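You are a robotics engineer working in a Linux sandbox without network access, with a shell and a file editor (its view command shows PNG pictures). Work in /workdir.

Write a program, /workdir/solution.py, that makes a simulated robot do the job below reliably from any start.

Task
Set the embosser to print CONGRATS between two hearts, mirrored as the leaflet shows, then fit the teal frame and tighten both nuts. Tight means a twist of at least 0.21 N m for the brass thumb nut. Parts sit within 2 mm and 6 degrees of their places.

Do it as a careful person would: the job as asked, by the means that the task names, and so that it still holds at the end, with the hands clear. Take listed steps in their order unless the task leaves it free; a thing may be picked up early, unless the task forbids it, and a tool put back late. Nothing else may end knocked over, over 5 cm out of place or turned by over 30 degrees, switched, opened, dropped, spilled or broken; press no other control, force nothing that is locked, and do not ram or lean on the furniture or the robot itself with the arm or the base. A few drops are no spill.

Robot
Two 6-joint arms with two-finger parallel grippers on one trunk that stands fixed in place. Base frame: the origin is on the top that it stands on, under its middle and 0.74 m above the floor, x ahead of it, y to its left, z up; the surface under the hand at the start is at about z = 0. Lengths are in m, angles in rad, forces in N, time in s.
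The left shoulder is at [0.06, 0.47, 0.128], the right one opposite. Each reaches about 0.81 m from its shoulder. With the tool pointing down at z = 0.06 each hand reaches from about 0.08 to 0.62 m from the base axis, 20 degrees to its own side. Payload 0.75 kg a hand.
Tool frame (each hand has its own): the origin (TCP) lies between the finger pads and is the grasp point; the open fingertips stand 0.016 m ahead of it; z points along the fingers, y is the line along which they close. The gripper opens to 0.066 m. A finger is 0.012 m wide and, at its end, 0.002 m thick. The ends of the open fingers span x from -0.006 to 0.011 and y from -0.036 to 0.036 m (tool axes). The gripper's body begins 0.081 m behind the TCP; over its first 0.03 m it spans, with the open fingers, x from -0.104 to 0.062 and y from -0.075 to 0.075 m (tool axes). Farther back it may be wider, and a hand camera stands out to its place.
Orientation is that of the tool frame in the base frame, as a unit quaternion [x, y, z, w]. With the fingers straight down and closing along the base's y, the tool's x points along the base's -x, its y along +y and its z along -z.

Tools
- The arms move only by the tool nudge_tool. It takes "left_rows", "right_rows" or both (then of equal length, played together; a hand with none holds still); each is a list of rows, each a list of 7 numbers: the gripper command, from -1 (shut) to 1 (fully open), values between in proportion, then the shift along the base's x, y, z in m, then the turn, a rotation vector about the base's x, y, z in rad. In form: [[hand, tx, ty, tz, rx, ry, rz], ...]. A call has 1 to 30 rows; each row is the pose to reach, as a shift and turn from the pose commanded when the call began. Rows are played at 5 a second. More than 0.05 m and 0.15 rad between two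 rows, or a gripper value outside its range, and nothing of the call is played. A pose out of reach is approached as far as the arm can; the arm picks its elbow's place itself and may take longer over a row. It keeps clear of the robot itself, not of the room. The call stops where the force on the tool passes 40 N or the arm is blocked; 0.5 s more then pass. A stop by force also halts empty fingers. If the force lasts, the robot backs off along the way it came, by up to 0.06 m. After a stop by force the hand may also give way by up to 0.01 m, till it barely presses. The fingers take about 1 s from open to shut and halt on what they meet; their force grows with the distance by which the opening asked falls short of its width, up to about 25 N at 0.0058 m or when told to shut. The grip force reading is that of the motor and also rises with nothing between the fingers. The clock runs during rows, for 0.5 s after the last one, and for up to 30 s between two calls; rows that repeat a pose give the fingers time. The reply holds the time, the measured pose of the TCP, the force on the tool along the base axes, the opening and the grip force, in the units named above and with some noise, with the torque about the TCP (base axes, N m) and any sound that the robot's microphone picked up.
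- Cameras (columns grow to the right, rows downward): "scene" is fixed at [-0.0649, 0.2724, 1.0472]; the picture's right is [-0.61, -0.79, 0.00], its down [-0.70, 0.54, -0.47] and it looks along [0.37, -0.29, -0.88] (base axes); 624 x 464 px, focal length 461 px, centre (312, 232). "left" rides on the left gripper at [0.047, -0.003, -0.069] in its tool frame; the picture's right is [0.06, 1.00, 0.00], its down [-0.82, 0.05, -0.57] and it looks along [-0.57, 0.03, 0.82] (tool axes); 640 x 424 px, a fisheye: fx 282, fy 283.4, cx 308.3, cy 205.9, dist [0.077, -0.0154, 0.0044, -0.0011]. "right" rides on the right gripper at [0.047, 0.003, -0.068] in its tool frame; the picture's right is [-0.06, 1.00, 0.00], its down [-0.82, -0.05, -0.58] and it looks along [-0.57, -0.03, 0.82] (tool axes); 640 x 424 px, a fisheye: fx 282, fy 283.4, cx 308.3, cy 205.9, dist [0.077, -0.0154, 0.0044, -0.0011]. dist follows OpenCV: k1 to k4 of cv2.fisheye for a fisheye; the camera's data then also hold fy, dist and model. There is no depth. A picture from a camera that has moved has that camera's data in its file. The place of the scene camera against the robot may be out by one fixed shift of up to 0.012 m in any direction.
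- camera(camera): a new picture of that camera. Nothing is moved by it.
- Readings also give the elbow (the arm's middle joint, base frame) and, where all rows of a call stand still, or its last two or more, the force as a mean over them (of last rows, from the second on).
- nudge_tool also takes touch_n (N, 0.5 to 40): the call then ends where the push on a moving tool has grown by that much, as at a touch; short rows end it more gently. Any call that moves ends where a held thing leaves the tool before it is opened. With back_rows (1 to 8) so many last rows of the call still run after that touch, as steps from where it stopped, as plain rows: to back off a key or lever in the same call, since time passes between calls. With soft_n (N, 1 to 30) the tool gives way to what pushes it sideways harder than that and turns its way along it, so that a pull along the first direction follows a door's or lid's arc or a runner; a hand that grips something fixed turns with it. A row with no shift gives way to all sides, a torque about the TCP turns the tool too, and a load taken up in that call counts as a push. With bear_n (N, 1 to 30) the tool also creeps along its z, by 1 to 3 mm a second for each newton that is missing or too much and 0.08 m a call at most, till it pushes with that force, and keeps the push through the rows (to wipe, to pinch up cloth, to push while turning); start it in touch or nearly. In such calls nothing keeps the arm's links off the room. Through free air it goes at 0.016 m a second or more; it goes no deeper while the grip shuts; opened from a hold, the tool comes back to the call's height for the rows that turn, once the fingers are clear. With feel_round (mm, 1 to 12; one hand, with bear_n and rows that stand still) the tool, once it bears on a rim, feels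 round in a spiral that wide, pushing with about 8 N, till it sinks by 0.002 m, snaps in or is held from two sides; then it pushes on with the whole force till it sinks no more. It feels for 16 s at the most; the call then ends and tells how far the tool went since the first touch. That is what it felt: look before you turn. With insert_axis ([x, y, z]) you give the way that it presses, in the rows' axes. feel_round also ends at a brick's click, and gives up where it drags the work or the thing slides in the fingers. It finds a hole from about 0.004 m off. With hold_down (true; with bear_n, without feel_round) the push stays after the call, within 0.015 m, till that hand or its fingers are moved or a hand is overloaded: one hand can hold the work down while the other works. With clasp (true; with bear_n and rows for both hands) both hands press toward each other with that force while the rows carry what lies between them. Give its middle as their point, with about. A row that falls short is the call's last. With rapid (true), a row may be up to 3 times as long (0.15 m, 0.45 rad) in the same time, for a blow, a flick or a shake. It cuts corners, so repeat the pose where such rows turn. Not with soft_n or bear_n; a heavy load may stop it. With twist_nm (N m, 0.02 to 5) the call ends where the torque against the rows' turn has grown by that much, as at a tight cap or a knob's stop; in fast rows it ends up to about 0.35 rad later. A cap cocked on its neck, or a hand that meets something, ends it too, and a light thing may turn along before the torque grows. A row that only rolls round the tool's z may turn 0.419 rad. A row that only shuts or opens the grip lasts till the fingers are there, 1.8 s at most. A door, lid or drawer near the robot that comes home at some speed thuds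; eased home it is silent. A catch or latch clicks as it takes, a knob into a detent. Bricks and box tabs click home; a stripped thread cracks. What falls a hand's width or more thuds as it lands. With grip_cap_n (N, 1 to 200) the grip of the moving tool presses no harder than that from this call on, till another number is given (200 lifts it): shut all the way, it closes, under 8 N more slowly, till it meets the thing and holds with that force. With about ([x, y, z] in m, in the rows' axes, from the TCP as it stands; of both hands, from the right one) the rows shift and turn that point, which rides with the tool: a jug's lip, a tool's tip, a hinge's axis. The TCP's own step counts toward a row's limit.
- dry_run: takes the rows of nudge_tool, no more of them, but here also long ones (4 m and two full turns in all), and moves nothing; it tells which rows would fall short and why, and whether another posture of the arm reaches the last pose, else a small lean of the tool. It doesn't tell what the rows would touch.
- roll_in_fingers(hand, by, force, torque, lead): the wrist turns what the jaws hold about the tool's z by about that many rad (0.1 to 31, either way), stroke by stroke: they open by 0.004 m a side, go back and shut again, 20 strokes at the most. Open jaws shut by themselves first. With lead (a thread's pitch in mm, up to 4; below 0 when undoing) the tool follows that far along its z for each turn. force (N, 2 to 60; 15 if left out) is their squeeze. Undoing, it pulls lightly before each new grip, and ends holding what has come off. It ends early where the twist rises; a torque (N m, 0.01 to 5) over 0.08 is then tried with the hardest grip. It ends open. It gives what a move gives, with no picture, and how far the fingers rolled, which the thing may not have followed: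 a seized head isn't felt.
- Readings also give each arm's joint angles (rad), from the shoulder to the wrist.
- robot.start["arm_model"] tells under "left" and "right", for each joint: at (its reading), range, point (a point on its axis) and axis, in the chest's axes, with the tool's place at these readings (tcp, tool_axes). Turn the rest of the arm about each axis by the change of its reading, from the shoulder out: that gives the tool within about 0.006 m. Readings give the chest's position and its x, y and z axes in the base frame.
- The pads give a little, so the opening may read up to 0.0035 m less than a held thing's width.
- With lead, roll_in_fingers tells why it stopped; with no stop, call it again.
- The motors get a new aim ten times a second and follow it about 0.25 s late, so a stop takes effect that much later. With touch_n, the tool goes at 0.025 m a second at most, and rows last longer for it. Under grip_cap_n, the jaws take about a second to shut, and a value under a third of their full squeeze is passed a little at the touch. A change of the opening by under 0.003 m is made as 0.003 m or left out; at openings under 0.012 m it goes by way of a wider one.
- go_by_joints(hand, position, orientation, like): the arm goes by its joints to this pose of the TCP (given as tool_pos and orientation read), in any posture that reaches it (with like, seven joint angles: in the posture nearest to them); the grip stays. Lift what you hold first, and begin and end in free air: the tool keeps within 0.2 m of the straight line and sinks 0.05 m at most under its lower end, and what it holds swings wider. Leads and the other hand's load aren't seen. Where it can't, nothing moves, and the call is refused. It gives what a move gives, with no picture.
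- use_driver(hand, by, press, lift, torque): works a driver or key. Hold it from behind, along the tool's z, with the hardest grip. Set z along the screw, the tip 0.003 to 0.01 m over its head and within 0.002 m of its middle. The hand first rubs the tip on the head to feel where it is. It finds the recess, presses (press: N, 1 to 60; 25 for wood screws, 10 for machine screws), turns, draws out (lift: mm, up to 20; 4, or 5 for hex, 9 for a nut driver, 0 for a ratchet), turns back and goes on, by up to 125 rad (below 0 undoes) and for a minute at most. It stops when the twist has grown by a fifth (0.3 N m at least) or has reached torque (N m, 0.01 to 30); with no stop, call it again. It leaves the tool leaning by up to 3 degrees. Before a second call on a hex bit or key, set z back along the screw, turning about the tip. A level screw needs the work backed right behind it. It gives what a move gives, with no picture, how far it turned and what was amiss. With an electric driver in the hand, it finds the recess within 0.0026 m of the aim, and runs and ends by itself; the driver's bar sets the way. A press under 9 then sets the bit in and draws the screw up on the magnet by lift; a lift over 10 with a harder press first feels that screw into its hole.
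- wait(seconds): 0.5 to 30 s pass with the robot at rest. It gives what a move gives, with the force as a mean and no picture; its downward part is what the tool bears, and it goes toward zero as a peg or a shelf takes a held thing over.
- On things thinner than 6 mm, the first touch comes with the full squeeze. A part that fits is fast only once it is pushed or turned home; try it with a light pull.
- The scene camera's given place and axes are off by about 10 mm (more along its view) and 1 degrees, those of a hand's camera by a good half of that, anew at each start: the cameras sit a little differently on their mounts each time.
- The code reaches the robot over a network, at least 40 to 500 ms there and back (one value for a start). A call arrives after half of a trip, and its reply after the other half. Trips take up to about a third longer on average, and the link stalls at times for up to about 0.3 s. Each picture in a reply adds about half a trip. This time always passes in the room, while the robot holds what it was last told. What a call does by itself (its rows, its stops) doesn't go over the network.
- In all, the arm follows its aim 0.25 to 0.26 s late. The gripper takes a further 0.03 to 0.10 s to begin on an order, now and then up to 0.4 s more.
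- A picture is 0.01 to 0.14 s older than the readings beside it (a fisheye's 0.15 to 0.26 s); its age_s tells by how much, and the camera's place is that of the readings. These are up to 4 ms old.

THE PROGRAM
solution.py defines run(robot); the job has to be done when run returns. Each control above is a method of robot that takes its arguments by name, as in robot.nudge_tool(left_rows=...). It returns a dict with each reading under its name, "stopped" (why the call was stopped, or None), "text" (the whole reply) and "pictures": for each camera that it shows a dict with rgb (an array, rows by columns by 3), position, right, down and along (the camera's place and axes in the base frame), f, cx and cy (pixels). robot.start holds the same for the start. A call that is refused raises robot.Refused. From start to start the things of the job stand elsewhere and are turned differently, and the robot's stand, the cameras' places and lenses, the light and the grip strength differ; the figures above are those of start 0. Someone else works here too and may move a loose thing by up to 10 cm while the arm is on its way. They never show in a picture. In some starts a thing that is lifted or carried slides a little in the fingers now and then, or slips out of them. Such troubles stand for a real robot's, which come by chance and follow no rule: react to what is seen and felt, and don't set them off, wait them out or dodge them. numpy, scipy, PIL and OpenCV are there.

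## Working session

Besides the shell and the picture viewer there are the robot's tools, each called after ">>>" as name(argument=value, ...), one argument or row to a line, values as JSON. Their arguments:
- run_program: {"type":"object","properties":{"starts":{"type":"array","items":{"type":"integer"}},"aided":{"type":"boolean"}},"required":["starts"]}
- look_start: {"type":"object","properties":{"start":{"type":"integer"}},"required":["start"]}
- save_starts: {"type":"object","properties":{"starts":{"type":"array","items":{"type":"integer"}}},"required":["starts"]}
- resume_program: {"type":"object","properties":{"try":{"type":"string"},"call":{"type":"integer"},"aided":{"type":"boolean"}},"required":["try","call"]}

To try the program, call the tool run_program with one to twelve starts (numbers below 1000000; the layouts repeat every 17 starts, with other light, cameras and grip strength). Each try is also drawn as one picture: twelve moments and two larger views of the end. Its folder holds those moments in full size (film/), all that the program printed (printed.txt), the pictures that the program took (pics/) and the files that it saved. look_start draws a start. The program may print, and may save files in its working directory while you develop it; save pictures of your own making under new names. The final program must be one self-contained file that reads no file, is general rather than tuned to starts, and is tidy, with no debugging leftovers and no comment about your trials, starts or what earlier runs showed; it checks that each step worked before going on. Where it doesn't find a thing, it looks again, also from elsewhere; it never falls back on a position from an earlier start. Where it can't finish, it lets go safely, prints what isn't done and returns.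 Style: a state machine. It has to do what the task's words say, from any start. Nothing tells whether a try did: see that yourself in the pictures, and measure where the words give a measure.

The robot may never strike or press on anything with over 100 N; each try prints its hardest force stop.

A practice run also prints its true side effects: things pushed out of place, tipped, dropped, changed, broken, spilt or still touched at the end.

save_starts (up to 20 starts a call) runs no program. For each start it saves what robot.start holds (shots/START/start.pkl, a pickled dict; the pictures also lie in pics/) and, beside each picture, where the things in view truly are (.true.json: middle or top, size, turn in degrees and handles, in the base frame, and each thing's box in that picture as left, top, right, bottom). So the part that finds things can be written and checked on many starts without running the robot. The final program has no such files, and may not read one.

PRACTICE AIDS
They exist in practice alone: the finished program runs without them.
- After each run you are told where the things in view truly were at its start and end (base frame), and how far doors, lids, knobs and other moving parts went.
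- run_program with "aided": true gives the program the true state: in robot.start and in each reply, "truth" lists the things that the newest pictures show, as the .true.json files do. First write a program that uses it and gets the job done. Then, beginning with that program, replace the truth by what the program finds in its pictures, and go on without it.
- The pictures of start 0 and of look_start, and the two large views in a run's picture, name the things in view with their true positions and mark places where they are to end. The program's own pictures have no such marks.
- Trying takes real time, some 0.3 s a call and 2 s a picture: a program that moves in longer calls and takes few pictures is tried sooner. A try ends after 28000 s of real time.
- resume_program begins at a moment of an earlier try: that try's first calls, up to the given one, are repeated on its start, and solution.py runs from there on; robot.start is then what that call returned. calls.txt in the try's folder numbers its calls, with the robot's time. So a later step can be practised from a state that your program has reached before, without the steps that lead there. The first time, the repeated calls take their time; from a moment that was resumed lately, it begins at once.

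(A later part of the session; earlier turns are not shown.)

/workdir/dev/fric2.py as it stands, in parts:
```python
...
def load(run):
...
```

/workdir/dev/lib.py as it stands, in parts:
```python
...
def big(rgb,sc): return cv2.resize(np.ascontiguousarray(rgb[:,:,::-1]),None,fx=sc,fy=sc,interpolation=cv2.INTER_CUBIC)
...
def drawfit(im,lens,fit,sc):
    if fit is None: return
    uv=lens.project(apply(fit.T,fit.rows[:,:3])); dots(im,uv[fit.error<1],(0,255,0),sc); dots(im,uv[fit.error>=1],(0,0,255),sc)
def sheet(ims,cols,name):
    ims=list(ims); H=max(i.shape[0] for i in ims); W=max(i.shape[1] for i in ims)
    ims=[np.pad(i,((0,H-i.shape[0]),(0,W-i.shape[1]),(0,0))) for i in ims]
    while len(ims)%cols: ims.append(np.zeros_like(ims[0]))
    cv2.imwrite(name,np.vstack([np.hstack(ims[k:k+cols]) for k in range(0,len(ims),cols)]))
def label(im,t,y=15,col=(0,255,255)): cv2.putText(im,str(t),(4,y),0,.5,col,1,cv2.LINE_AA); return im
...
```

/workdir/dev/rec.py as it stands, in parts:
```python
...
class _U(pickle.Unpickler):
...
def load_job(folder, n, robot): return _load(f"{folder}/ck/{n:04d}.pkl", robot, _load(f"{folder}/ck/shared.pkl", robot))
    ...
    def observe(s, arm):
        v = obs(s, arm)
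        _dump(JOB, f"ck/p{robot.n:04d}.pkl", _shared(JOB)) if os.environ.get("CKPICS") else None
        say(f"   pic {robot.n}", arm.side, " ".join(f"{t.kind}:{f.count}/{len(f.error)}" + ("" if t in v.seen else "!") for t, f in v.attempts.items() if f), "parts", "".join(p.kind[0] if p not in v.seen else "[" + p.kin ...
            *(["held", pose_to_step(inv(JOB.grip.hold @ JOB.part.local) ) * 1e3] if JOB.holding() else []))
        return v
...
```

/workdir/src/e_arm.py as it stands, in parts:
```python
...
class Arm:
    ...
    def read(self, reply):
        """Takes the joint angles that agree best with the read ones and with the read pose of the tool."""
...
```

>>> run_program(
  starts=[0,2],
  aided=true,
)

```text
start 0: the program ran to its end; ended at 203 s after 80 calls; force stops 0; side effects: em c is still touched; picture: runs/008_start0/film.png
truly, at the start (base frame, m): embosser rail middle [0.312, -0.127, 0.021], turned -89.0 degrees; heart tile middle [0.224, -0.059, 0.013], turned 88.0 degrees; letter c tile middle [0.252, 0.169, 0.013], turned -141.0 degrees; letter o tile middle [0.213, -0.189, 0.013], turned -85.0 degrees; letter n tile middle [0.226, 0.067, 0.013], turned 113.0 degrees; letter g tile middle [0.25, 0.225, 0.013], turned -159.0 degrees; letter r tile middle [0.17, -0.336, 0.013], turned -38.0 degrees; letter a tile middle [0.094, -0.205, 0.013], turned -20.0 degrees; letter t tile middle [0.166, -0.389, 0.013], turned -26.0 degrees; letter s tile middle [0.145, -0.136, 0.013], turned -135.0 degrees; heart tile middle [0.103, 0.011, 0.013], turned -133.0 degrees; clamp frame middle [0.4, -0.142, 0.005], turned -88.0 degrees; brass thumb nut middle [0.292, 0.106, 0.009], turned -1.0 degrees; brass thumb nut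 middle [0.277, -0.343, 0.009], turned -9.0 degrees; paper crimper leaflet middle [0.539, 0.475, 0.133], turned -90.0 degrees; hand wheel middle [0.403, 0.475, 0.014], turned 90.0 degrees
truly, at the end (base frame, m): embosser rail middle [0.312, -0.127, 0.021], turned -89.0 degrees; heart tile middle [0.314, -0.222, 0.027], turned -89.0 degrees; letter c tile middle [0.205, -0.003, 0.055], turned -96.0 degrees; letter o tile middle [0.213, -0.189, 0.013], turned -85.0 degrees; letter n tile middle [0.226, 0.067, 0.013], turned 113.0 degrees; letter g tile middle [0.25, 0.225, 0.013], turned -159.0 degrees; letter r tile middle [0.17, -0.336, 0.013], turned -38.0 degrees; letter a tile middle [0.094, -0.205, 0.013], turned -20.0 degrees; letter t tile middle [0.166, -0.389, 0.013], turned -26.0 degrees; letter s tile middle [0.145, -0.136, 0.013], turned -135.0 degrees; heart tile middle [0.103, 0.011, 0.013], turned -133.0 degrees; clamp frame middle [0.4, -0.142, 0.005], turned -88.0 degrees; brass thumb nut middle [0.292, 0.106, 0.009], turned -1.0 degrees; brass thumb nut middle [0.277, -0.343, 0.009], turned -9.0 degrees; brass bush middle [0.317, 0.234, 0.027], turned -90.0 degrees; letter e tile middle [0.188, -0.265, 0.013], turned -86.0 degrees
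truly, parts that move: pink fudge box inner wall turns from 90 (shut) to 0 (open) degrees: -0 at the start, -0 to -0 on the way, -0 at the end
not done: tile 2 (C)
not done: tile 3 (O)
not done: tile 4 (N)
not done: tile 5 (G)
not done: tile 6 (R)
not done: tile 7 (A)
not done: tile 8 (T)
not done: tile 9 (S)
not done: tile 10 (heart)
not done: the frame
not done: the right nut
not done: the left nut
there is no free place to set down the part for tile 2 (C)
errors [array([ 0.63, -0.02, -0.16, -2.13,  1.3 , -3.08]), array([-0.71,  0.24, -0.58,  0.71,  2.91,  0.87])] clock 202.4

start 2: the program ran to its end; ended at 1014 s after 376 calls; force stops 0; side effects: none; picture: runs/008_start2/film.png
truly, at the start (base frame, m): embosser rail middle [0.401, -0.161, 0.021], turned -99.0 degrees; heart tile middle [0.242, 0.044, 0.013], turned 11.0 degrees; letter c tile middle [0.24, -0.204, 0.013], turned 9.0 degrees; letter o tile middle [0.504, -0.404, 0.013], turned -119.0 degrees; letter n tile middle [0.56, 0.083, 0.013], turned -43.0 degrees; letter g tile middle [0.217, -0.058, 0.013], turned 122.0 degrees; letter r tile middle [0.414, -0.444, 0.013], turned -101.0 degrees; letter a tile middle [0.306, -0.225, 0.013], turned -9.0 degrees; letter t tile middle [0.38, -0.38, 0.013], turned -116.0 degrees; letter s tile middle [0.463, 0.088, 0.013], turned 12.0 degrees; heart tile middle [0.331, -0.462, 0.013], turned 115.0 degrees; clamp frame middle [0.493, -0.195, 0.005], turned -90.0 degrees; brass thumb nut middle [0.505, 0.053, 0.009], turned -86.0 degrees; brass thumb nut middle [0.516, -0.474, 0.009], turned 28.0 degrees; spacer sleeve middle [0.479, 0.184, 0.066], turned -90.0 degrees; brass bush middle [0.417, 0.184, 0.027], turned -90.0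 degrees
truly, at the end (base frame, m): embosser rail middle [0.401, -0.161, 0.021], turned -99.0 degrees; heart tile middle [0.242, 0.044, 0.013], turned 11.0 degrees; letter c tile middle [0.389, -0.233, 0.027], turned -99.0 degrees; letter o tile middle [0.392, -0.213, 0.027], turned -99.0 degrees; letter n tile middle [0.182, 0.007, 0.013], turned -13.0 degrees; letter g tile middle [0.217, -0.058, 0.013], turned 122.0 degrees; letter r tile middle [0.414, -0.444, 0.013], turned -101.0 degrees; letter a tile middle [0.306, -0.225, 0.013], turned -9.0 degrees; letter t tile middle [0.38, -0.38, 0.013], turned -116.0 degrees; letter s tile middle [0.463, 0.088, 0.013], turned 12.0 degrees; heart tile middle [0.386, -0.254, 0.027], turned -99.0 degrees; clamp frame middle [0.493, -0.195, 0.005], turned -90.0 degrees; brass thumb nut middle [0.505, 0.053, 0.009], turned -86.0 degrees; brass thumb nut middle [0.516, -0.474, 0.009], turned 28.0 degrees; brass bush middle [0.417, 0.184, 0.027], turned -90.0 degrees; letter e tile middle [0.288, -0.315, 0.013], turned -86.0 degrees
truly, parts that move: pink fudge box inner wall turns from 90 (shut) to 0 (open) degrees: -0 at the start, -0 to -0 on the way, -0 at the end
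not done: tile 4 (N)
not done: tile 5 (G)
not done: tile 6 (R)
not done: tile 7 (A)
not done: tile 8 (T)
not done: tile 9 (S)
not done: tile 10 (heart)
not done: the frame
not done: the right nut
not done: the left nut
tile 4 (N) could not be fitted
errors [array([ 0.27, -0.1 , -0.33,  2.14, -2.55, -0.85]), array([-1.43, -0.28,  0.  ,  0.58,  1.66, -1.43])] clock 1014.1
```

```bash
cd /workdir; cat runs/008_start0/trace.txt | cut -c1-220; echo; cat runs/008_start2/trace.txt | cut -c1-220 | sed -n 14,150p
```

```text
0 t=0 find_rail  right
   pic 3 right  parts 
3 t=8 survey  right
   pic 5 right rail:245/261 frame:122/122 parts [N][P]
   pic 7 right rail:166/182 frame:159/160 parts [N]P[A][S][O][♥]
   pic 9 right rail:189/199 frame:179/182 parts NP[A][S][O]♥[♥][E]
   pic 11 right rail:83/95 frame:61/62 parts N[P]A[S][O]♥♥[E][R][T][n]
   pic 13 right rail:104/108 frame:107/107 parts N[P]ASO♥♥ERTn
   pic 15 right rail:97/102 frame:137/139 parts N[P]ASO♥♥ERTn
   pic 17 right  parts NPASO♥♥ERTn
   pic 20 left rail:234/245 frame:188/190 parts NPASO♥♥ERTn
   pic 22 left frame:43/43 parts NPASO♥♥ERTn
   pic 24 left rail:132/135 frame:121/121 parts NPASO♥♥ERTn
   pic 26 left rail:125/146 frame:31/31 parts [N]PASO[♥]♥ERTn[C][G]
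   pic 28 left rail:34/39 frame:52/55 parts [N]PASO♥[♥]ERTn[C][G]
28 t=68 choose  left
   grip right [218.43 -61.58   0.  ] direct True cost 0.1 open 0.038 q [ 1.19  0.43  1.67  0.04  1.03 -0.3 ] cpu 1.8
28 t=68 approach tile 1 (heart) left
   pic 32 right rail:81/81 frame:47/48 parts [N]PASO[♥]♥ERTnCG
32 t=84 grasp tile 1 (heart) right
   opening 0.0179
36 t=94 choose tile 1 (heart) right
36 t=94 carry tile 1 (heart) right
   pic 39 right rail:71/71 frame:58/59 ♥:36/55 parts NPAS[O]♥[E]RTnCG held [  1.91  -0.02  -0.65  -0.6  -48.25  -0.72]
39 t=103 seat tile 1 (heart) right
   pic 41 right rail:59/59 frame:54/55 ♥:38/54 parts NPAS[O]♥ERTnCG held [-0.2  -0.25 -0.17 -8.24 14.54  5.27]
   turn 42 [  6.69 -14.94  -7.51] got [ 0.37 -0.18  0.18  7.04 -9.96 -4.97] at [ -0.05  -0.18   9.85  11.28 -56.51  -2.61]
   turn 43 [-1.02 -4.92 -2.01] got [ 0.28  0.25 -4.76  0.63 -3.81  1.73] at [ -2.13   1.61  10.93  16.87 -50.16  -4.5 ]
   turn 44 [-2.03  5.78 -3.7 ] got [-0.37 -0.53 -0.32 -3.2   5.02  1.73] at [ -0.94   1.49  11.24  15.98 -54.97  -4.96]
   turn 45 [ 1.83  1.31 -6.14] got [-0.28  0.33 -1.85 -3.98  6.42  0.18] at [  0.19   1.61  11.64  15.09 -60.77  -3.4 ]
   turn 46 [ 6.34 -2.36 -6.91] got [ 0.66  0.4  -1.74  5.71  4.46  0.79] at [ -0.5    0.44  11.93   9.6  -59.54  -6.65]
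   turn 47 [-0.52 -4.18 -6.38] got [ 0.35 -0.29 -2.82  4.71 -0.64 -7.37] at [ -2.15   0.61  12.71   9.38 -53.99  -1.51]
   turn 48 [-5.8   0.61  1.47] got [-0.32 -0.33 -0.3  -0.12 -6.77 -1.87] at [ -3.27   1.9   12.88  14.66 -48.72   0.12]
   turn 49 [-5.14  7.93  2.55] got [ 0.26  0.43 -1.84 -4.09  7.15  8.03] at [ -2.13   1.78  13.24  13.34 -55.18  -5.57]
   pic 51 right rail:65/65 frame:55/56 ♥:41/54 parts NPAS[O]♥ERTnCG held [  1.19  -0.27  -0.14 -11.49 -40.76  12.87]
   turn 52 [-10.5    2.26  -2.83] got [ -0.72  -0.99   0.36 -10.89   3.07  -2.98] at [-0.69  1.24 11.99  9.23 46.49 -0.37]
   turn 53 [27.35] got [ 0.34 21.62 -1.13  1.58 -1.99 -1.  ] at [-0.13 -0.04  4.7  -5.07 35.08 -0.15]
   turn 54 [10.5] got [-0.12  7.02 -1.85  0.26 -1.63  0.44] at [-0.39  0.22  2.69 -7.72 32.91 -0.9 ]
54 t=131 release tile 1 (heart) right
   turn 55 [8.82] got [ 0.18  9.75 -3.02  1.56  1.77  0.28] at [ -0.5   -0.21   0.03 -14.7   28.19  -2.  ]
   pic 58 right rail:86/86 frame:56/57 parts N[P]AS[O]♥ERT[n]CG
   done True [  1.26  -0.11  -0.65  -9.7  -37.12  -0.3 ]
58 t=136 choose tile 1 (heart) right
   grip left [246.18 165.82   0.01] direct False cost 14.0 open 0.038 q [ 1.15  0.22  2.02 -0.26  0.92  1.93] cpu 0.9
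58 t=136 approach tile 2 (C) right
   pic 63 left frame:11/11! parts NPASO♥ERTn[C]G[n]
63 t=154 grasp tile 2 (C) left
   opening 0.0179
67 t=164 choose tile 2 (C) left
67 t=164 relay tile 2 (C) left
   pic 69 left rail:58/70 frame:31/31 C:45/60 parts NPASO[♥]ERTnGn held [  0.75  -0.05   0.32  -1.72 -22.03  -3.16]
73 t=187 choose tile 2 (C) left
   grip left [199.45  -4.9    0.  ] direct False cost 12.0 open 0.038 q [ 1.3   0.59  1.39 -0.01  1.12  2.74] cpu 1.6
73 t=187 approach tile 2 (C) left
   pic 76 left rail:56/59 frame:33/33 parts [N]PASO[♥]ERTn[C]Gn
76 t=193 grasp tile 2 (C) left
   opening 0.0179
80 t=202 choose tile 2 (C) left
80 t=202 relay tile 2 (C) left
80 t=202 finish tile 2 (C) left

   pic 26 left rail:102/106 parts C♥EAG♥TRPOnSN
   pic 28 left rail:23/32! frame:29/30! parts C[♥]EA[G]♥TRPOnSN
   pic 30 left rail:40/48 frame:48/52 parts C[♥]EAG♥TRPOnSN
30 t=66 choose  left
   grip right [ 340.67 -456.98   -0.01] direct True cost 0.3 open 0.038 q [ 0.05 -0.01  2.33 -0.04  0.87 -1.94] cpu 0.8
30 t=66 approach tile 1 (heart) left
   pic 34 right frame:13/13! parts C♥[E]AG[♥]T[R][P]OnSN
34 t=80 grasp tile 1 (heart) right
   opening 0.0176
38 t=88 choose tile 1 (heart) right
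38 t=88 carry tile 1 (heart) right
   pic 41 right rail:71/71 frame:58/59 ♥:38/49 parts [C]♥E[A]GTRPOnSN held [-3.24 -0.14 -0.88 -9.2  82.74  2.17]
41 t=101 seat tile 1 (heart) right
   pic 43 right rail:59/62 frame:49/49 ♥:46/56 parts C♥E[A]GTRPOnSN held [ -0.58  -0.49  -0.57 -18.17  27.45  -9.2 ]
   turn 44 [-7.81  6.07 14.71] got [-0.05  0.38  0.39 -8.03 10.14 10.52] at [ 0.02  0.01 10.13 10.33 43.12  4.2 ]
   turn 45 [ 0.27 -4.33  4.  ] got [-0.32  0.24 -0.65 -1.65 -9.14  1.97] at [-1.08  2.12 10.31 18.78 47.98  2.36]
   turn 46 [2.5  5.95 1.62] got [-0.28 -0.05  0.45 -2.11  4.88 -0.26] at [ 0.07  1.46 10.14 15.84 43.43  3.68]
   turn 47 [5.18 0.55 1.24] got [-0.    0.   -0.11  2.17  1.36  3.09] at [-0.1   1.01 10.19 13.57 44.1  -0.51]
   turn 48 [ 2.98 -0.59 -1.89] got [  0.1   -0.     0.18   6.35  -3.67 -10.17] at [-1.58  0.88 10.29 13.56 50.61  6.17]
   turn 49 [-3.64  3.    8.46] got [-1.3  -0.19 -0.21 -2.8  -1.43 12.4 ] at [-1.05  1.92 10.42 15.95 49.84 -6.1 ]
   turn 50 [ 1.87  4.98 -6.57] got [ 0.39  0.65 -0.39 -3.75  2.67 -1.99] at [-0.32  1.84 10.2  15.81 45.68 -1.61]
   turn 51 [ 4.74  2.89 -3.7 ] got [-0.57  0.07  0.07  6.13  2.35 -3.87] at [-0.74  0.85 10.22 10.84 48.29 -1.48]
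   pic 53 right rail:57/58 frame:50/51 ♥:45/59 parts C♥E[A]GTRPOnSN held [   2.98   -0.18   -0.54   -4.35 -116.16   -5.51]
   turn 54 [-8.34 -0.75 -3.01] got [ 1.15  0.69 -1.08 -8.06 10.45 -0.24] at [  0.1   -0.95  11.56 -16.39 136.89  -2.28]
   turn 55 [-2.75 -9.45 -0.64] got [-0.07  0.38 -1.4  -3.21 -3.71 -5.3 ] at [ -0.28   0.47  11.78 -11.22 137.95   4.82]
   turn 56 [ 0.52 -3.64  5.  ] got [-0.7  -0.11 -0.26 -1.57  0.59  7.09] at [  0.17   0.88  11.88 -10.14 136.76  -2.14]
   turn 57 [ 3.48 -3.77 -3.44] got [ 0.42  0.2  -0.75  0.23 -3.94 -2.22] at [ -0.75   1.62  12.03  -6.9  139.86   0.52]
   turn 58 [ 2.37  1.29 -0.1 ] got [ 0.11  0.12  0.1  -1.68 -4.81 -3.73] at [ -1.22   2.59  11.98  -2.59 141.78   5.39]
   turn 59 [3.8  6.09 4.18] got [ 0.23  0.18 -0.82  3.89  8.78  5.75] at [ -0.83   0.81  12.14 -10.54 139.25  -2.45]
   turn 60 [26.49] got [-0.56 11.5  -5.26  1.38  4.65  0.13] at [ -0.78   0.61   8.94 -19.37 133.32  -4.36]
   turn 61 [22.45] got [ 0.71  3.7  -4.76  0.35  1.55  0.23] at [ -1.76   1.2    8.71 -19.9  133.33  -4.07]
   turn 62 [-0.52] got [ 2.94  4.51 -0.6   1.61 -6.36  4.35] at [ -3.68   1.17   7.11 -18.69 135.97  -6.4 ]
   pic 64 right rail:48/51 frame:50/51 ♥:49/63 parts C♥E[A]GTRPOnSN held [   6.37   -0.27   -2.64   -4.65 -174.76   -5.28]
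   turn 65 [-13.89   4.55   5.75] got [ 0.87  1.35 -1.82 -9.31  2.32  1.41] at [-2.96  1.   14.09  6.14 55.31  3.06]
   turn 66 [-6.09  5.    5.81] got [-0.12  0.25 -0.23 -4.82  1.77  1.91] at [-2.02  1.54 14.13  8.16 51.02  3.26]
   turn 67 [-1.    3.61  3.66] got [-0.25 -0.65  0.22 -4.08  3.09  4.06] at [-0.88  1.77 14.44  9.51 46.56  0.69]
   turn 68 [ 3.57  0.31 -0.83] got [-0.07  0.41 -0.75  4.15  1.02  0.97] at [-1.45  1.22 14.43  6.77 48.69 -2.49]
   turn 69 [29.97] got [ 0.04 15.87 -5.68  0.71  7.6   0.56] at [-0.71  0.31  9.59 -5.82 36.62 -4.24]
   turn 70 [21.44] got [ 0.9   4.97 -7.78  0.13  7.03 -0.41] at [-1.52  0.69  9.64 -8.57 33.64 -3.69]
   turn 71 [-0.84] got [ 1.36  1.62 -1.89  0.99 -0.28  0.41] at [-2.48  0.61  9.44 -8.7  34.68 -3.2 ]
   pic 73 right rail:49/50 frame:48/49 ♥:44/65 parts C♥E[A]GTRPOnSN held [  10.09   -0.74   -4.91  -14.03 -228.79  -14.75]
   turn 74 [-12.87   7.87  15.2 ] got [ 0.94  1.34 -3.97 -9.65  6.57  7.14] at [-2.87  1.95 13.94 14.82 46.32  7.43]
   turn 75 [-4.59  7.1   9.14] got [-0.14 -0.15  0.32 -3.3  10.35  7.82] at [-0.63  1.03 14.2  11.72 36.37 -0.05]
   turn 76 [-0.98 -3.58  1.11] got [ 0.01  0.05 -0.29 -2.46  1.95  0.32] at [-0.05  1.19 14.34 12.24 33.56  0.6 ]
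   turn 77 [ 1.51 -5.1   0.76] got [-0.07  0.24 -0.6  -0.87  0.75  3.62] at [ 0.07  1.42 14.42 13.33 32.69 -2.67]
   turn 78 [ 2.56 -5.03 -3.09] got [ 0.29  0.45 -1.03  0.16  1.57 -3.49] at [-0.02  1.29 14.52 11.92 32.06  0.76]
   turn 79 [ 1.94 -5.11  0.71] got [-0.2  -0.55 -0.71  1.99  2.49 -3.52] at [-0.04  0.87 14.92  9.27 32.35  2.72]
   turn 80 [ 0.41 -6.62  3.64] got [-0.76  0.33 -0.06  1.36 -8.8   2.72] at [-1.44  2.19 14.56 14.6  39.59 -0.19]
   turn 81 [30.34] got [ 3.7   8.67 -5.27 -1.45  7.6   4.65] at [-1.86  1.12 12.54  9.25 30.6  -1.28]
   turn 82 [28.69] got [ 1.25  2.63 -3.34 -0.2   1.91 -0.23] at [-2.57  1.2  12.33  8.64 29.57  0.07]
   turn 83 [5.74] got [ 0.82  1.81 -2.72 -0.21  1.08 -0.26] at [-3.18  1.42 12.28  8.68 29.29  1.11]
   pic 85 right rail:44/50 frame:46/47 ♥:41/59 parts C♥E[A]GTRPOnSN held [  11.59   -0.45   -5.91   -1.17 -243.43  -10.75]
   turn 86 [-9.69  6.39  0.88] got [ 0.74  1.   -1.23 -8.35 10.11  0.06] at [-1.82  0.51 13.38 -5.27 11.63  0.26]
   turn 87 [-2.55 -1.63  1.79] got [-2.49  0.3  -1.55 -1.4   5.23  1.38] at [-0.42  1.06 13.81 -6.38  7.73 -3.7 ]
   turn 88 [ 3.67 -5.26 -4.77] got [ 0.67  0.36 -0.92  1.55 -1.78 -1.19] at [-1.34  1.1  13.79 -6.07 10.48 -2.35]
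   turn 89 [27.57] got [-0.06  4.61 -5.04  4.05  3.62 -3.71] at [ -2.25   0.91  13.15 -11.32  10.66  -1.26]
   turn 90 [29.85] got [ 3.56  3.49 -4.53 -3.96  3.69 -4.5 ] at [ -3.13   0.91  13.02 -11.33   6.3    7.98]
   turn 91 [7.04] got [ 1.53  1.63 -1.65 -0.3  -0.46 -0.46] at [ -3.94   0.91  12.75 -10.9    6.51  10.16]
   pic 93 right rail:46/49 frame:47/48 ♥:39/61 parts C♥E[A]GTRPOnSN held [  11.94   -0.3    -6.25    4.86 -240.94  -13.64]
   turn 94 [-11.28  10.54   4.69] got [  1.85  -1.04   0.7  -11.6    7.81   6.46] at [-1.64  0.87 14.07  4.56 -7.45  0.68]
   turn 95 [-3.12  2.62  1.76] got [ 1.08 -0.11  0.69  0.08 -3.9   0.02] at [-2.47  0.96 13.84  6.57 -4.75  2.31]
   turn 96 [-5.27  5.97  3.95] got [-0.28  0.94 -1.   -7.5   9.33  4.25] at [ -0.09   1.2   14.18   6.87 -16.33  -0.04]
   turn 97 [ 2.9  -1.91 -1.17] got [-2.91 -0.79  0.12  2.93  2.77  1.18] at [  0.83   1.19  14.46   4.07 -16.19  -5.94]
   turn 98 [ 5.42 -5.55 -7.88] got [ 0.75  0.64 -0.12  2.2  -4.4  -9.93] at [ -0.41   1.13  14.03   2.65 -11.81   4.1 ]
   turn 99 [28.14] got [ 0.25  2.89 -3.5   0.43  3.66  0.46] at [ -0.64   1.18  13.8    0.73 -13.88   3.09]
   turn 100 [31.27] got [ 1.34  3.55 -4.79  1.25  5.   -1.49] at [ -1.38   0.87  13.62  -2.55 -16.01   4.47]
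   turn 101 [8.48] got [-0.28  1.53 -2.37  1.69 -0.54 -1.24] at [ -2.11   1.22  13.49  -2.99 -13.93   4.67]
   pic 103 right rail:48/49 frame:47/48 ♥:39/61 parts C♥E[A]GTRPOnSN held [  15.02    0.16   -5.95   18.19 -304.64  -10.53]
   turn 104 [-17.05   6.17   7.38] got [ 2.09  0.04 -0.22 -9.01  4.36  5.06] at [-3.68  0.74 14.63 -5.53 60.4   0.57]
   turn 105 [-11.83   2.95   6.19] got [  2.34   0.02   0.8  -11.19   4.28   6.82] at [-2.06  1.2  14.85  0.28 49.94  1.03]
   turn 106 [-4.99 -1.46  4.08] got [ 0.36  0.12  0.1  -1.08  0.35  7.42] at [-1.95  1.31 14.82  2.67 49.01 -5.29]
   turn 107 [-4.57 -1.79 -2.6 ] got [  0.34   0.11  -0.35   1.52   4.92 -10.3 ] at [-1.51  0.26 14.97 -3.85 46.15  3.27]
   turn 108 [-6.64 -6.07  8.02] got [-0.11  0.39 -0.31 -1.84 -3.52  5.08] at [-1.89  1.2  14.83  0.83 47.82 -0.18]
   turn 109 [-4.53 -2.09  2.71] got [ 0.16 -0.56  0.97  2.93  1.79 -1.56] at [-1.81  0.24 14.8  -2.75 47.91 -0.31]
   turn 110 [-7.82 -5.08  4.73] got [ 1.32  0.53 -1.11 -6.66 -2.78  3.35] at [-2.09  1.62 14.96  4.5  46.59  1.57]
   turn 111 [-3.48 -0.25  3.67] got [ 1.17 -0.33  0.65 -2.15 -1.85 -0.89] at [-2.34  1.75 14.94  6.51 46.52  4.99]
   turn 112 [31.21] got [ 4.37  3.18 -3.43 -7.24  5.15  6.96] at [-2.57  1.78 14.86 10.22 38.62  5.24]
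   turn 113 [34.67] got [ 2.88  3.82 -4.04 -2.91  4.81  0.27] at [-3.06  1.57 14.52  9.53 33.38  8.33]
   turn 114 [11.31] got [ 0.6   0.22  0.28  2.52 -1.4  -0.19] at [-3.7   1.12 14.25  8.39 35.64  8.14]
   pic 116 right rail:48/53 frame:48/49 ♥:35/63 parts C♥E[A]GTRPOnSN held [  16.87    1.05   -6.03   45.16 -339.8    -3.01]
   turn 117 [-12.17  11.88   1.89] got [ 2.84  0.53 -0.22 -9.81  6.67  3.66] at [ -4.07   0.39  15.1  -11.17  32.3    0.91]
   turn 118 [-7.51  6.79  3.29] got [ 0.56 -0.09  0.22 -2.08  0.23  0.56] at [-3.9   0.51 15.16 -9.85 30.84  1.88]
   turn 119 [-6.48  6.52  3.84] got [  1.89   0.5   -0.1  -10.57   6.73   4.33] at [-2.09  0.94 15.6  -5.52 19.24  3.19]
   turn 120 [32.31] got [ 2.23  4.03 -3.93 -4.3   4.45 -0.46] at [-2.25  1.16 15.22 -5.29 13.18  6.85]
   turn 121 [34.94] got [ 3.3   3.56 -4.32 -3.89  4.37  0.61] at [-2.94  1.17 15.1  -4.34  8.11 10.38]
   turn 122 [12.05] got [ 0.4   0.92 -0.42  1.16 -1.29  1.13] at [-3.47  1.1  14.74 -4.32  9.54  9.45]
   pic 124 right rail:50/50 frame:50/51 ♥:45/65 parts C♥E[A]GTRPOnSN held [  19.38    1.04   -2.8    47.21 -455.46   -6.28]
   turn 125 [-17.67  17.01  18.02] got [  2.14   1.33   0.88 -19.78  19.62  17.22] at [-0.34  1.04 14.69 18.5  98.23  3.09]
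   turn 126 [-1.69 -2.42  5.53] got [-2.21  0.1   0.98 -1.36  1.97 -0.56] at [ 1.07  1.38 14.55 17.56 95.01  1.53]
   turn 127 [ 3.62 -6.62  2.25] got [-2.04 -0.03  0.17  0.07 -1.67 -3.8 ] at [ 1.43  2.02 14.45 16.89 96.1   3.37]
   turn 128 [ 7.27 -6.03  2.17] got [-2.77 -0.72  0.71  3.63 -1.46 -0.47] at [ 1.73  2.23 14.35 15.35 99.37 -0.48]
   turn 129 [ 8.65 -6.63 -2.52] got [-1.13 -0.2  -0.53  1.34 -0.27 -4.82] at [  1.71   2.39  14.48  13.31 100.67   2.19]
   turn 130 [ 9.43 -6.11 -0.21] got [-1.38 -0.61  0.43  2.43 -0.54 -0.48] at [  1.82   2.37  14.5   12.09 102.63   0.13]
   turn 131 [ 9.48 -6.67 -2.3 ] got [-3.6  -2.49  2.18  5.5  -4.87 -4.91] at [  1.81   2.63  14.57   9.76 109.81  -0.55]
   turn 132 [10.39 -6.   -3.67] got [-2.04  0.24 -0.26  3.96  1.39 -3.26] at [  2.14   2.34  14.42   5.44 110.87  -2.04]
   pic 134 right rail:38/46 frame:63/65 ♥:30/65! parts C♥E[A]GTRPOnSN held [  19.38    1.04   -2.82   47.06 -455.32   -6.38]
   turn 135 [ 13.86 -14.83  -6.46] got [-2.63 -0.13 -0.31  6.16 -0.32 -7.9 ] at [ 2.02  1.62 12.91  2.77 -0.66 -2.01]
   turn 136 [ 12.46 -15.3   -3.88] got [-4.72 -2.23  0.45  9.47 -3.71 -7.31] at [ 1.71  1.63 12.99 -3.76  8.89 -3.68]
   turn 137 [ 11.48 -14.22  -5.64] got [-5.38 -1.07 -0.69 10.33 -3.15 -8.76] at [  1.37   1.76  12.87 -11.65  18.48  -5.25]
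   turn 138 [ 10.91 -12.5   -7.68] got [ -5.61  -1.68  -0.49  10.82  -4.63 -11.98] at [  0.78   2.02  12.87 -20.07  29.85  -3.92]
   turn 139 [10.24 -9.56 -6.78] got [-4.39 -3.36  1.49  7.7  -8.03 -3.12] at [ -0.01   2.75  13.11 -20.93  42.28  -6.96]
   turn 140 [ 10.39  -5.13 -11.39] got [-4.09 -1.56  0.34  7.85 -2.91 -8.51] at [ -0.22   2.78  13.16 -27.18  50.    -6.29]
   turn 141 [  9.9   -4.25 -10.63] got [ -4.94  -0.94  -0.58   9.03  -1.74 -10.38] at [ -0.32   2.83  13.19 -35.27  57.72  -5.6 ]
   turn 142 [  9.83  -3.66 -10.  ] got [-3.9  -0.86 -0.82  8.4  -1.43 -6.95] at [ -0.68   2.8   13.3  -41.54  65.07  -6.74]
143 t=260 relay tile 1 (heart) right
   pic 145 right rail:90/119 frame:54/68 ♥:25/63! parts C♥EAGTRPOnSN held [  19.36    1.02   -2.86   47.02 -454.89   -6.38]
149 t=273 choose tile 1 (heart) right
   grip right [305.37 -19.39   0.  ] direct True cost 0.0 open 0.038 q [ 1.06  0.66  1.27 -0.04  1.26  2.01] cpu 0.3
149 t=273 approach tile 1 (heart) right
   pic 152 right rail:125/170 frame:112/115 parts C♥EA[G]TRPOnSN[♥]
152 t=278 choose tile 1 (heart) right
   grip right [317.89 -40.24   0.02] direct True cost 0.0 open 0.038 q [ 1.02  0.62  1.34 -0.04  1.23  2.07] cpu 0.3
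152 t=278 approach tile 1 (heart) right
   pic 155 right rail:126/169 frame:90/93 parts C♥EA[G]TRPOnSN[♥]
155 t=281 grasp tile 1 (heart) right
   opening 0.0176
160 t=290 choose tile 1 (heart) right
160 t=290 carry tile 1 (heart) right
   pic 162 right rail:63/63 frame:56/57 ♥:40/52 parts [C]♥E[A]GTRPOnSN held [-1.38 -0.06 -0.63 -2.63 21.07  3.24]
162 t=294 seat tile 1 (heart) right
   pic 164 right rail:55/57 frame:48/48 ♥:40/54 parts C♥E[A]GTRPOnSN held [  0.94  -0.21  -0.84  -8.51 -61.85  -0.52]
   turn 165 [-9.75  1.43  4.9 ] got [-0.14  0.71  0.27 -5.41  3.43 -4.29] at [-0.9  -0.17 10.34  3.72 78.66  6.76]
   turn 166 [-4.06 -2.32  8.94] got [ 0.07 -0.11 -0.34 -1.88 -0.73 10.99] at [-0.85  0.32 10.48  5.93 78.19 -3.15]
   turn 167 [20.81] got [-0.05 13.53 -1.66  1.89 -5.38  0.32] at [-1.43  0.43  5.53  0.15 75.17 -4.69]
   turn 168 [11.94] got [ 2.33  7.72 -0.9  -2.87 -1.33 -0.23] at [-1.6   0.02  2.67 -2.39 69.75 -0.73]
168 t=304 release tile 1 (heart) right
   turn 169 [8.28] got [ 0.71  3.38  0.22 -2.3  -1.95  1.97] at [-1.47  0.11  1.25 -2.28 67.19 -0.8 ]
   pic 172 right rail:77/77 frame:57/58 parts [C]♥E[A]G[T]RPOnSN
   done True [ 0.39  0.    0.03 -0.46 -3.9  -3.18]
172 t=310 choose tile 1 (heart) right
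   grip right [ 244.36 -198.71   -0.16] direct True cost 0.2 open 0.038 q [ 0.96  0.13  2.14 -0.03  0.92  0.83] cpu 0.1
172 t=310 approach tile 2 (C) right
   pic 175 right rail:91/103 frame:100/129 parts [C]♥E[A][G]TRPOnSN
175 t=317 grasp tile 2 (C) right
   opening 0.0176
178 t=324 choose tile 2 (C) right
178 t=324 carry tile 2 (C) right
```

```bash
cd /workdir && cat > dev/rp.py <<'E'
exec(open('/workdir/dev/lib.py').read()); exec(open('/workdir/dev/rec.py').read())
class Done(BaseException): pass
class Replay(Recorder):
    class Refused(Exception): pass
    def __init__(s, run, n=0, stop=10**9):
        s.log=pickle.load(open(f'/workdir/runs/{run}/log.pkl','rb')); s.start=s.log[0][2]; s.stop=stop; s.clock=0; s.now=[]
        s.base=min(int(f[:4]) for f in os.listdir(f'/workdir/runs/{run}/ck') if f[0]=='0' or f[0]=='1'); s.n=n
    def entry(s,n):
        name,k,r=s.log[n-s.base]; r=dict(r); r['pictures']={c:{**p,'rgb':cv2.imdecode(p['rgb'],1)} for c,p in r['pictures'].items()}; return name,k,r
    def __getattr__(s,name):
        def call(**k):
            s.n+=1
            if s.n>s.stop or s.n-s.base>=len(s.log): raise Done()
            nm,_,r=s.entry(s.n); assert nm==name,(s.n,nm,name); s.clock=r.get('clock',s.clock); s.now=r.get('truth',s.now); return r
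        return call
def job_at(run,n):
    """the job's state just before call n is answered (n is a picture), by feeding readings"""
    cks=sorted(int(f[:4]) for f in os.listdir(f'/workdir/runs/{run}/ck') if f[0] in '01'); k=max(c for c in cks if c<n)
    R=REP.get(run) or REP.setdefault(run,Replay(run)); R.n=k; job=load_job(f'/workdir/runs/{run}',k,R)
    for i in range(k+1,n):
        nm,kw,r=R.entry(i); R.n=i
        if nm=='camera': R.n=i-1; job.scene.observe(job.right if kw['camera']=='right' else job.left)
        else:
            for a in job.scene.arms: a.read(r) if a.side+'_rows' in kw or kw.get('hand')==a.side else None
    R.n=n-1
    return job,R,(job.right if R.entry(n)[1]['camera']=='right' else job.left)
REP={}
def show(run,n,sc=3,box=None,draw=True):
    job,R,arm=job_at(run,n); v=job.scene.observe(arm); im=big(R.entry(n)[2]['pictures'][arm.side]['rgb'],sc)
    if draw:
        for t,f in v.attempts.items(): drawfit(im,arm.lens,f,sc)
    if box: im=im[box[1]*sc:box[3]*sc,box[0]*sc:box[2]*sc].copy()
    return label(im,f'{run} {n}'),job,v
if __name__=='__main__':
    run=sys.argv[1]; sc=int(sys.argv[2]); box=eval(sys.argv[3]); cols=int(sys.argv[4])
    sheet([show(run,abs(int(n)),sc,box,int(n)>0)[0] for n in sys.argv[5:]],cols,'/workdir/dev/a.png')
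E
python3 dev/rp.py 008_start2 4 "(230,150,390,310)" 3 -41 -43 -53 41 43 53 -73 -124 -164
```

```text
(no output)
```

View /workdir/dev/a.png

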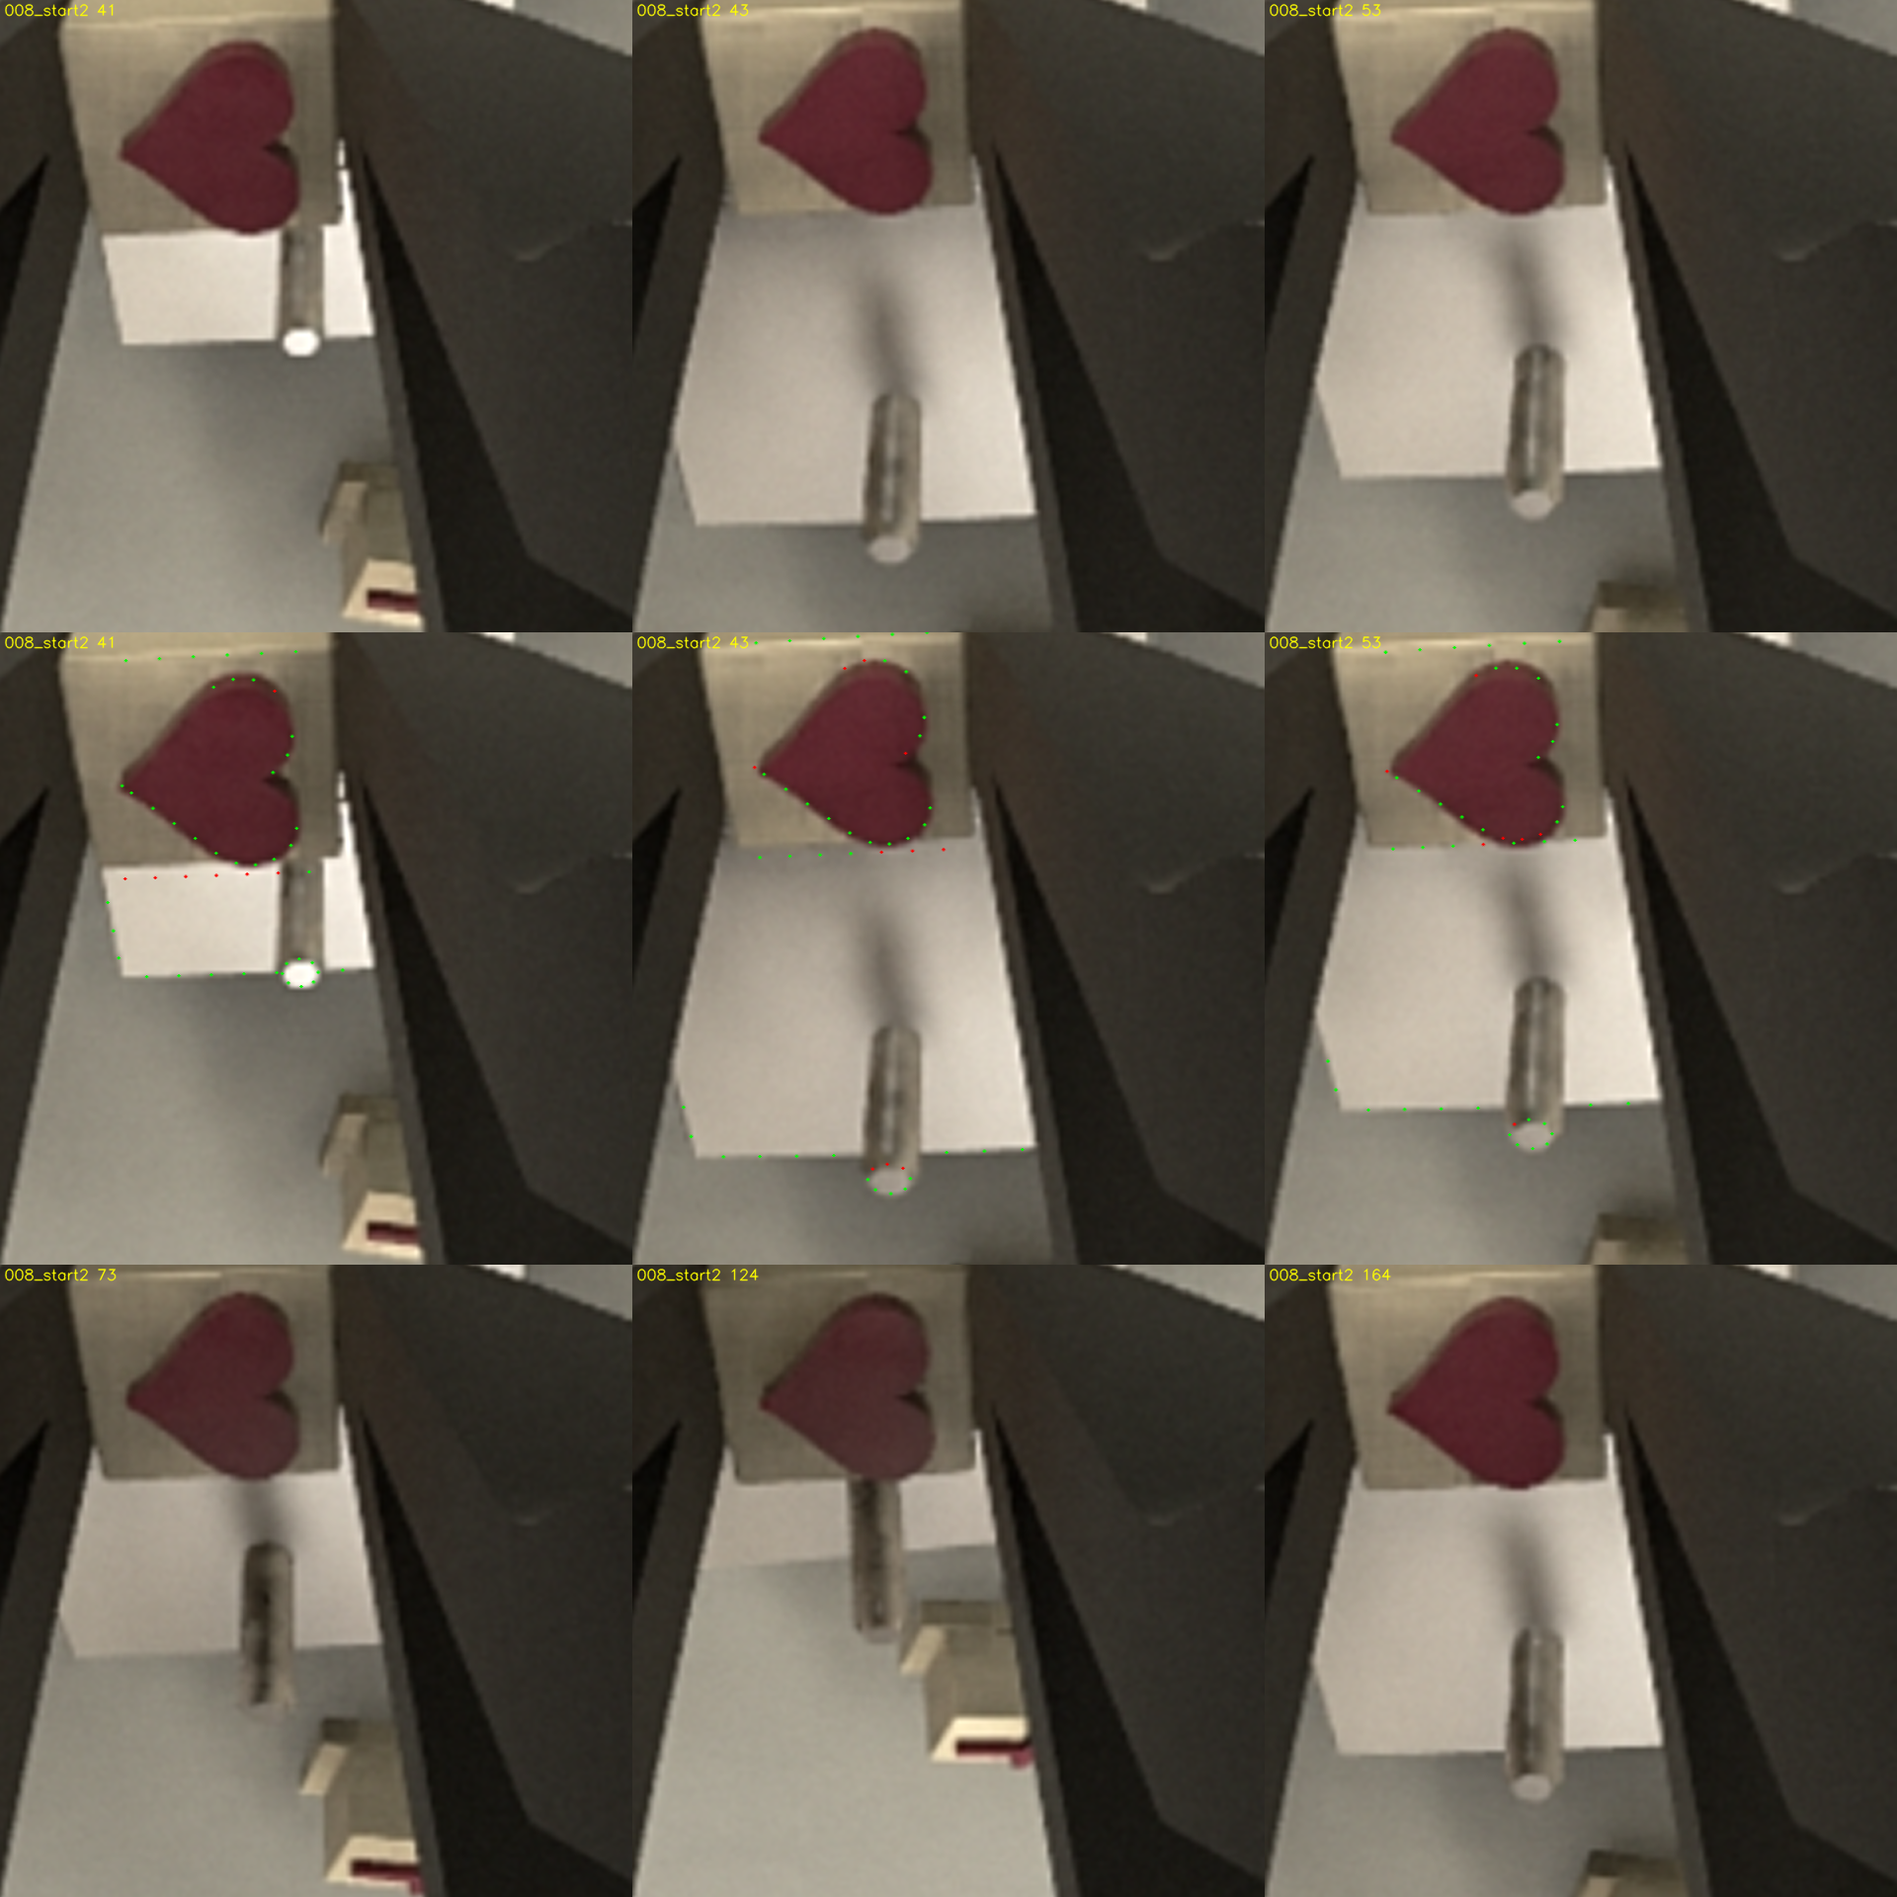

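```bash
cd /workdir && python3 dev/rp.py 008_start2 3 "(190,50,430,250)" 3 -41 -43 -53 41 43 53 -164 164 -172; cp dev/a.png dev/b.png;  python3 dev/rp.py 008_start2 2 "(0,0,640,424)" 2 43 172 34 41
```

```text
(no output)
```

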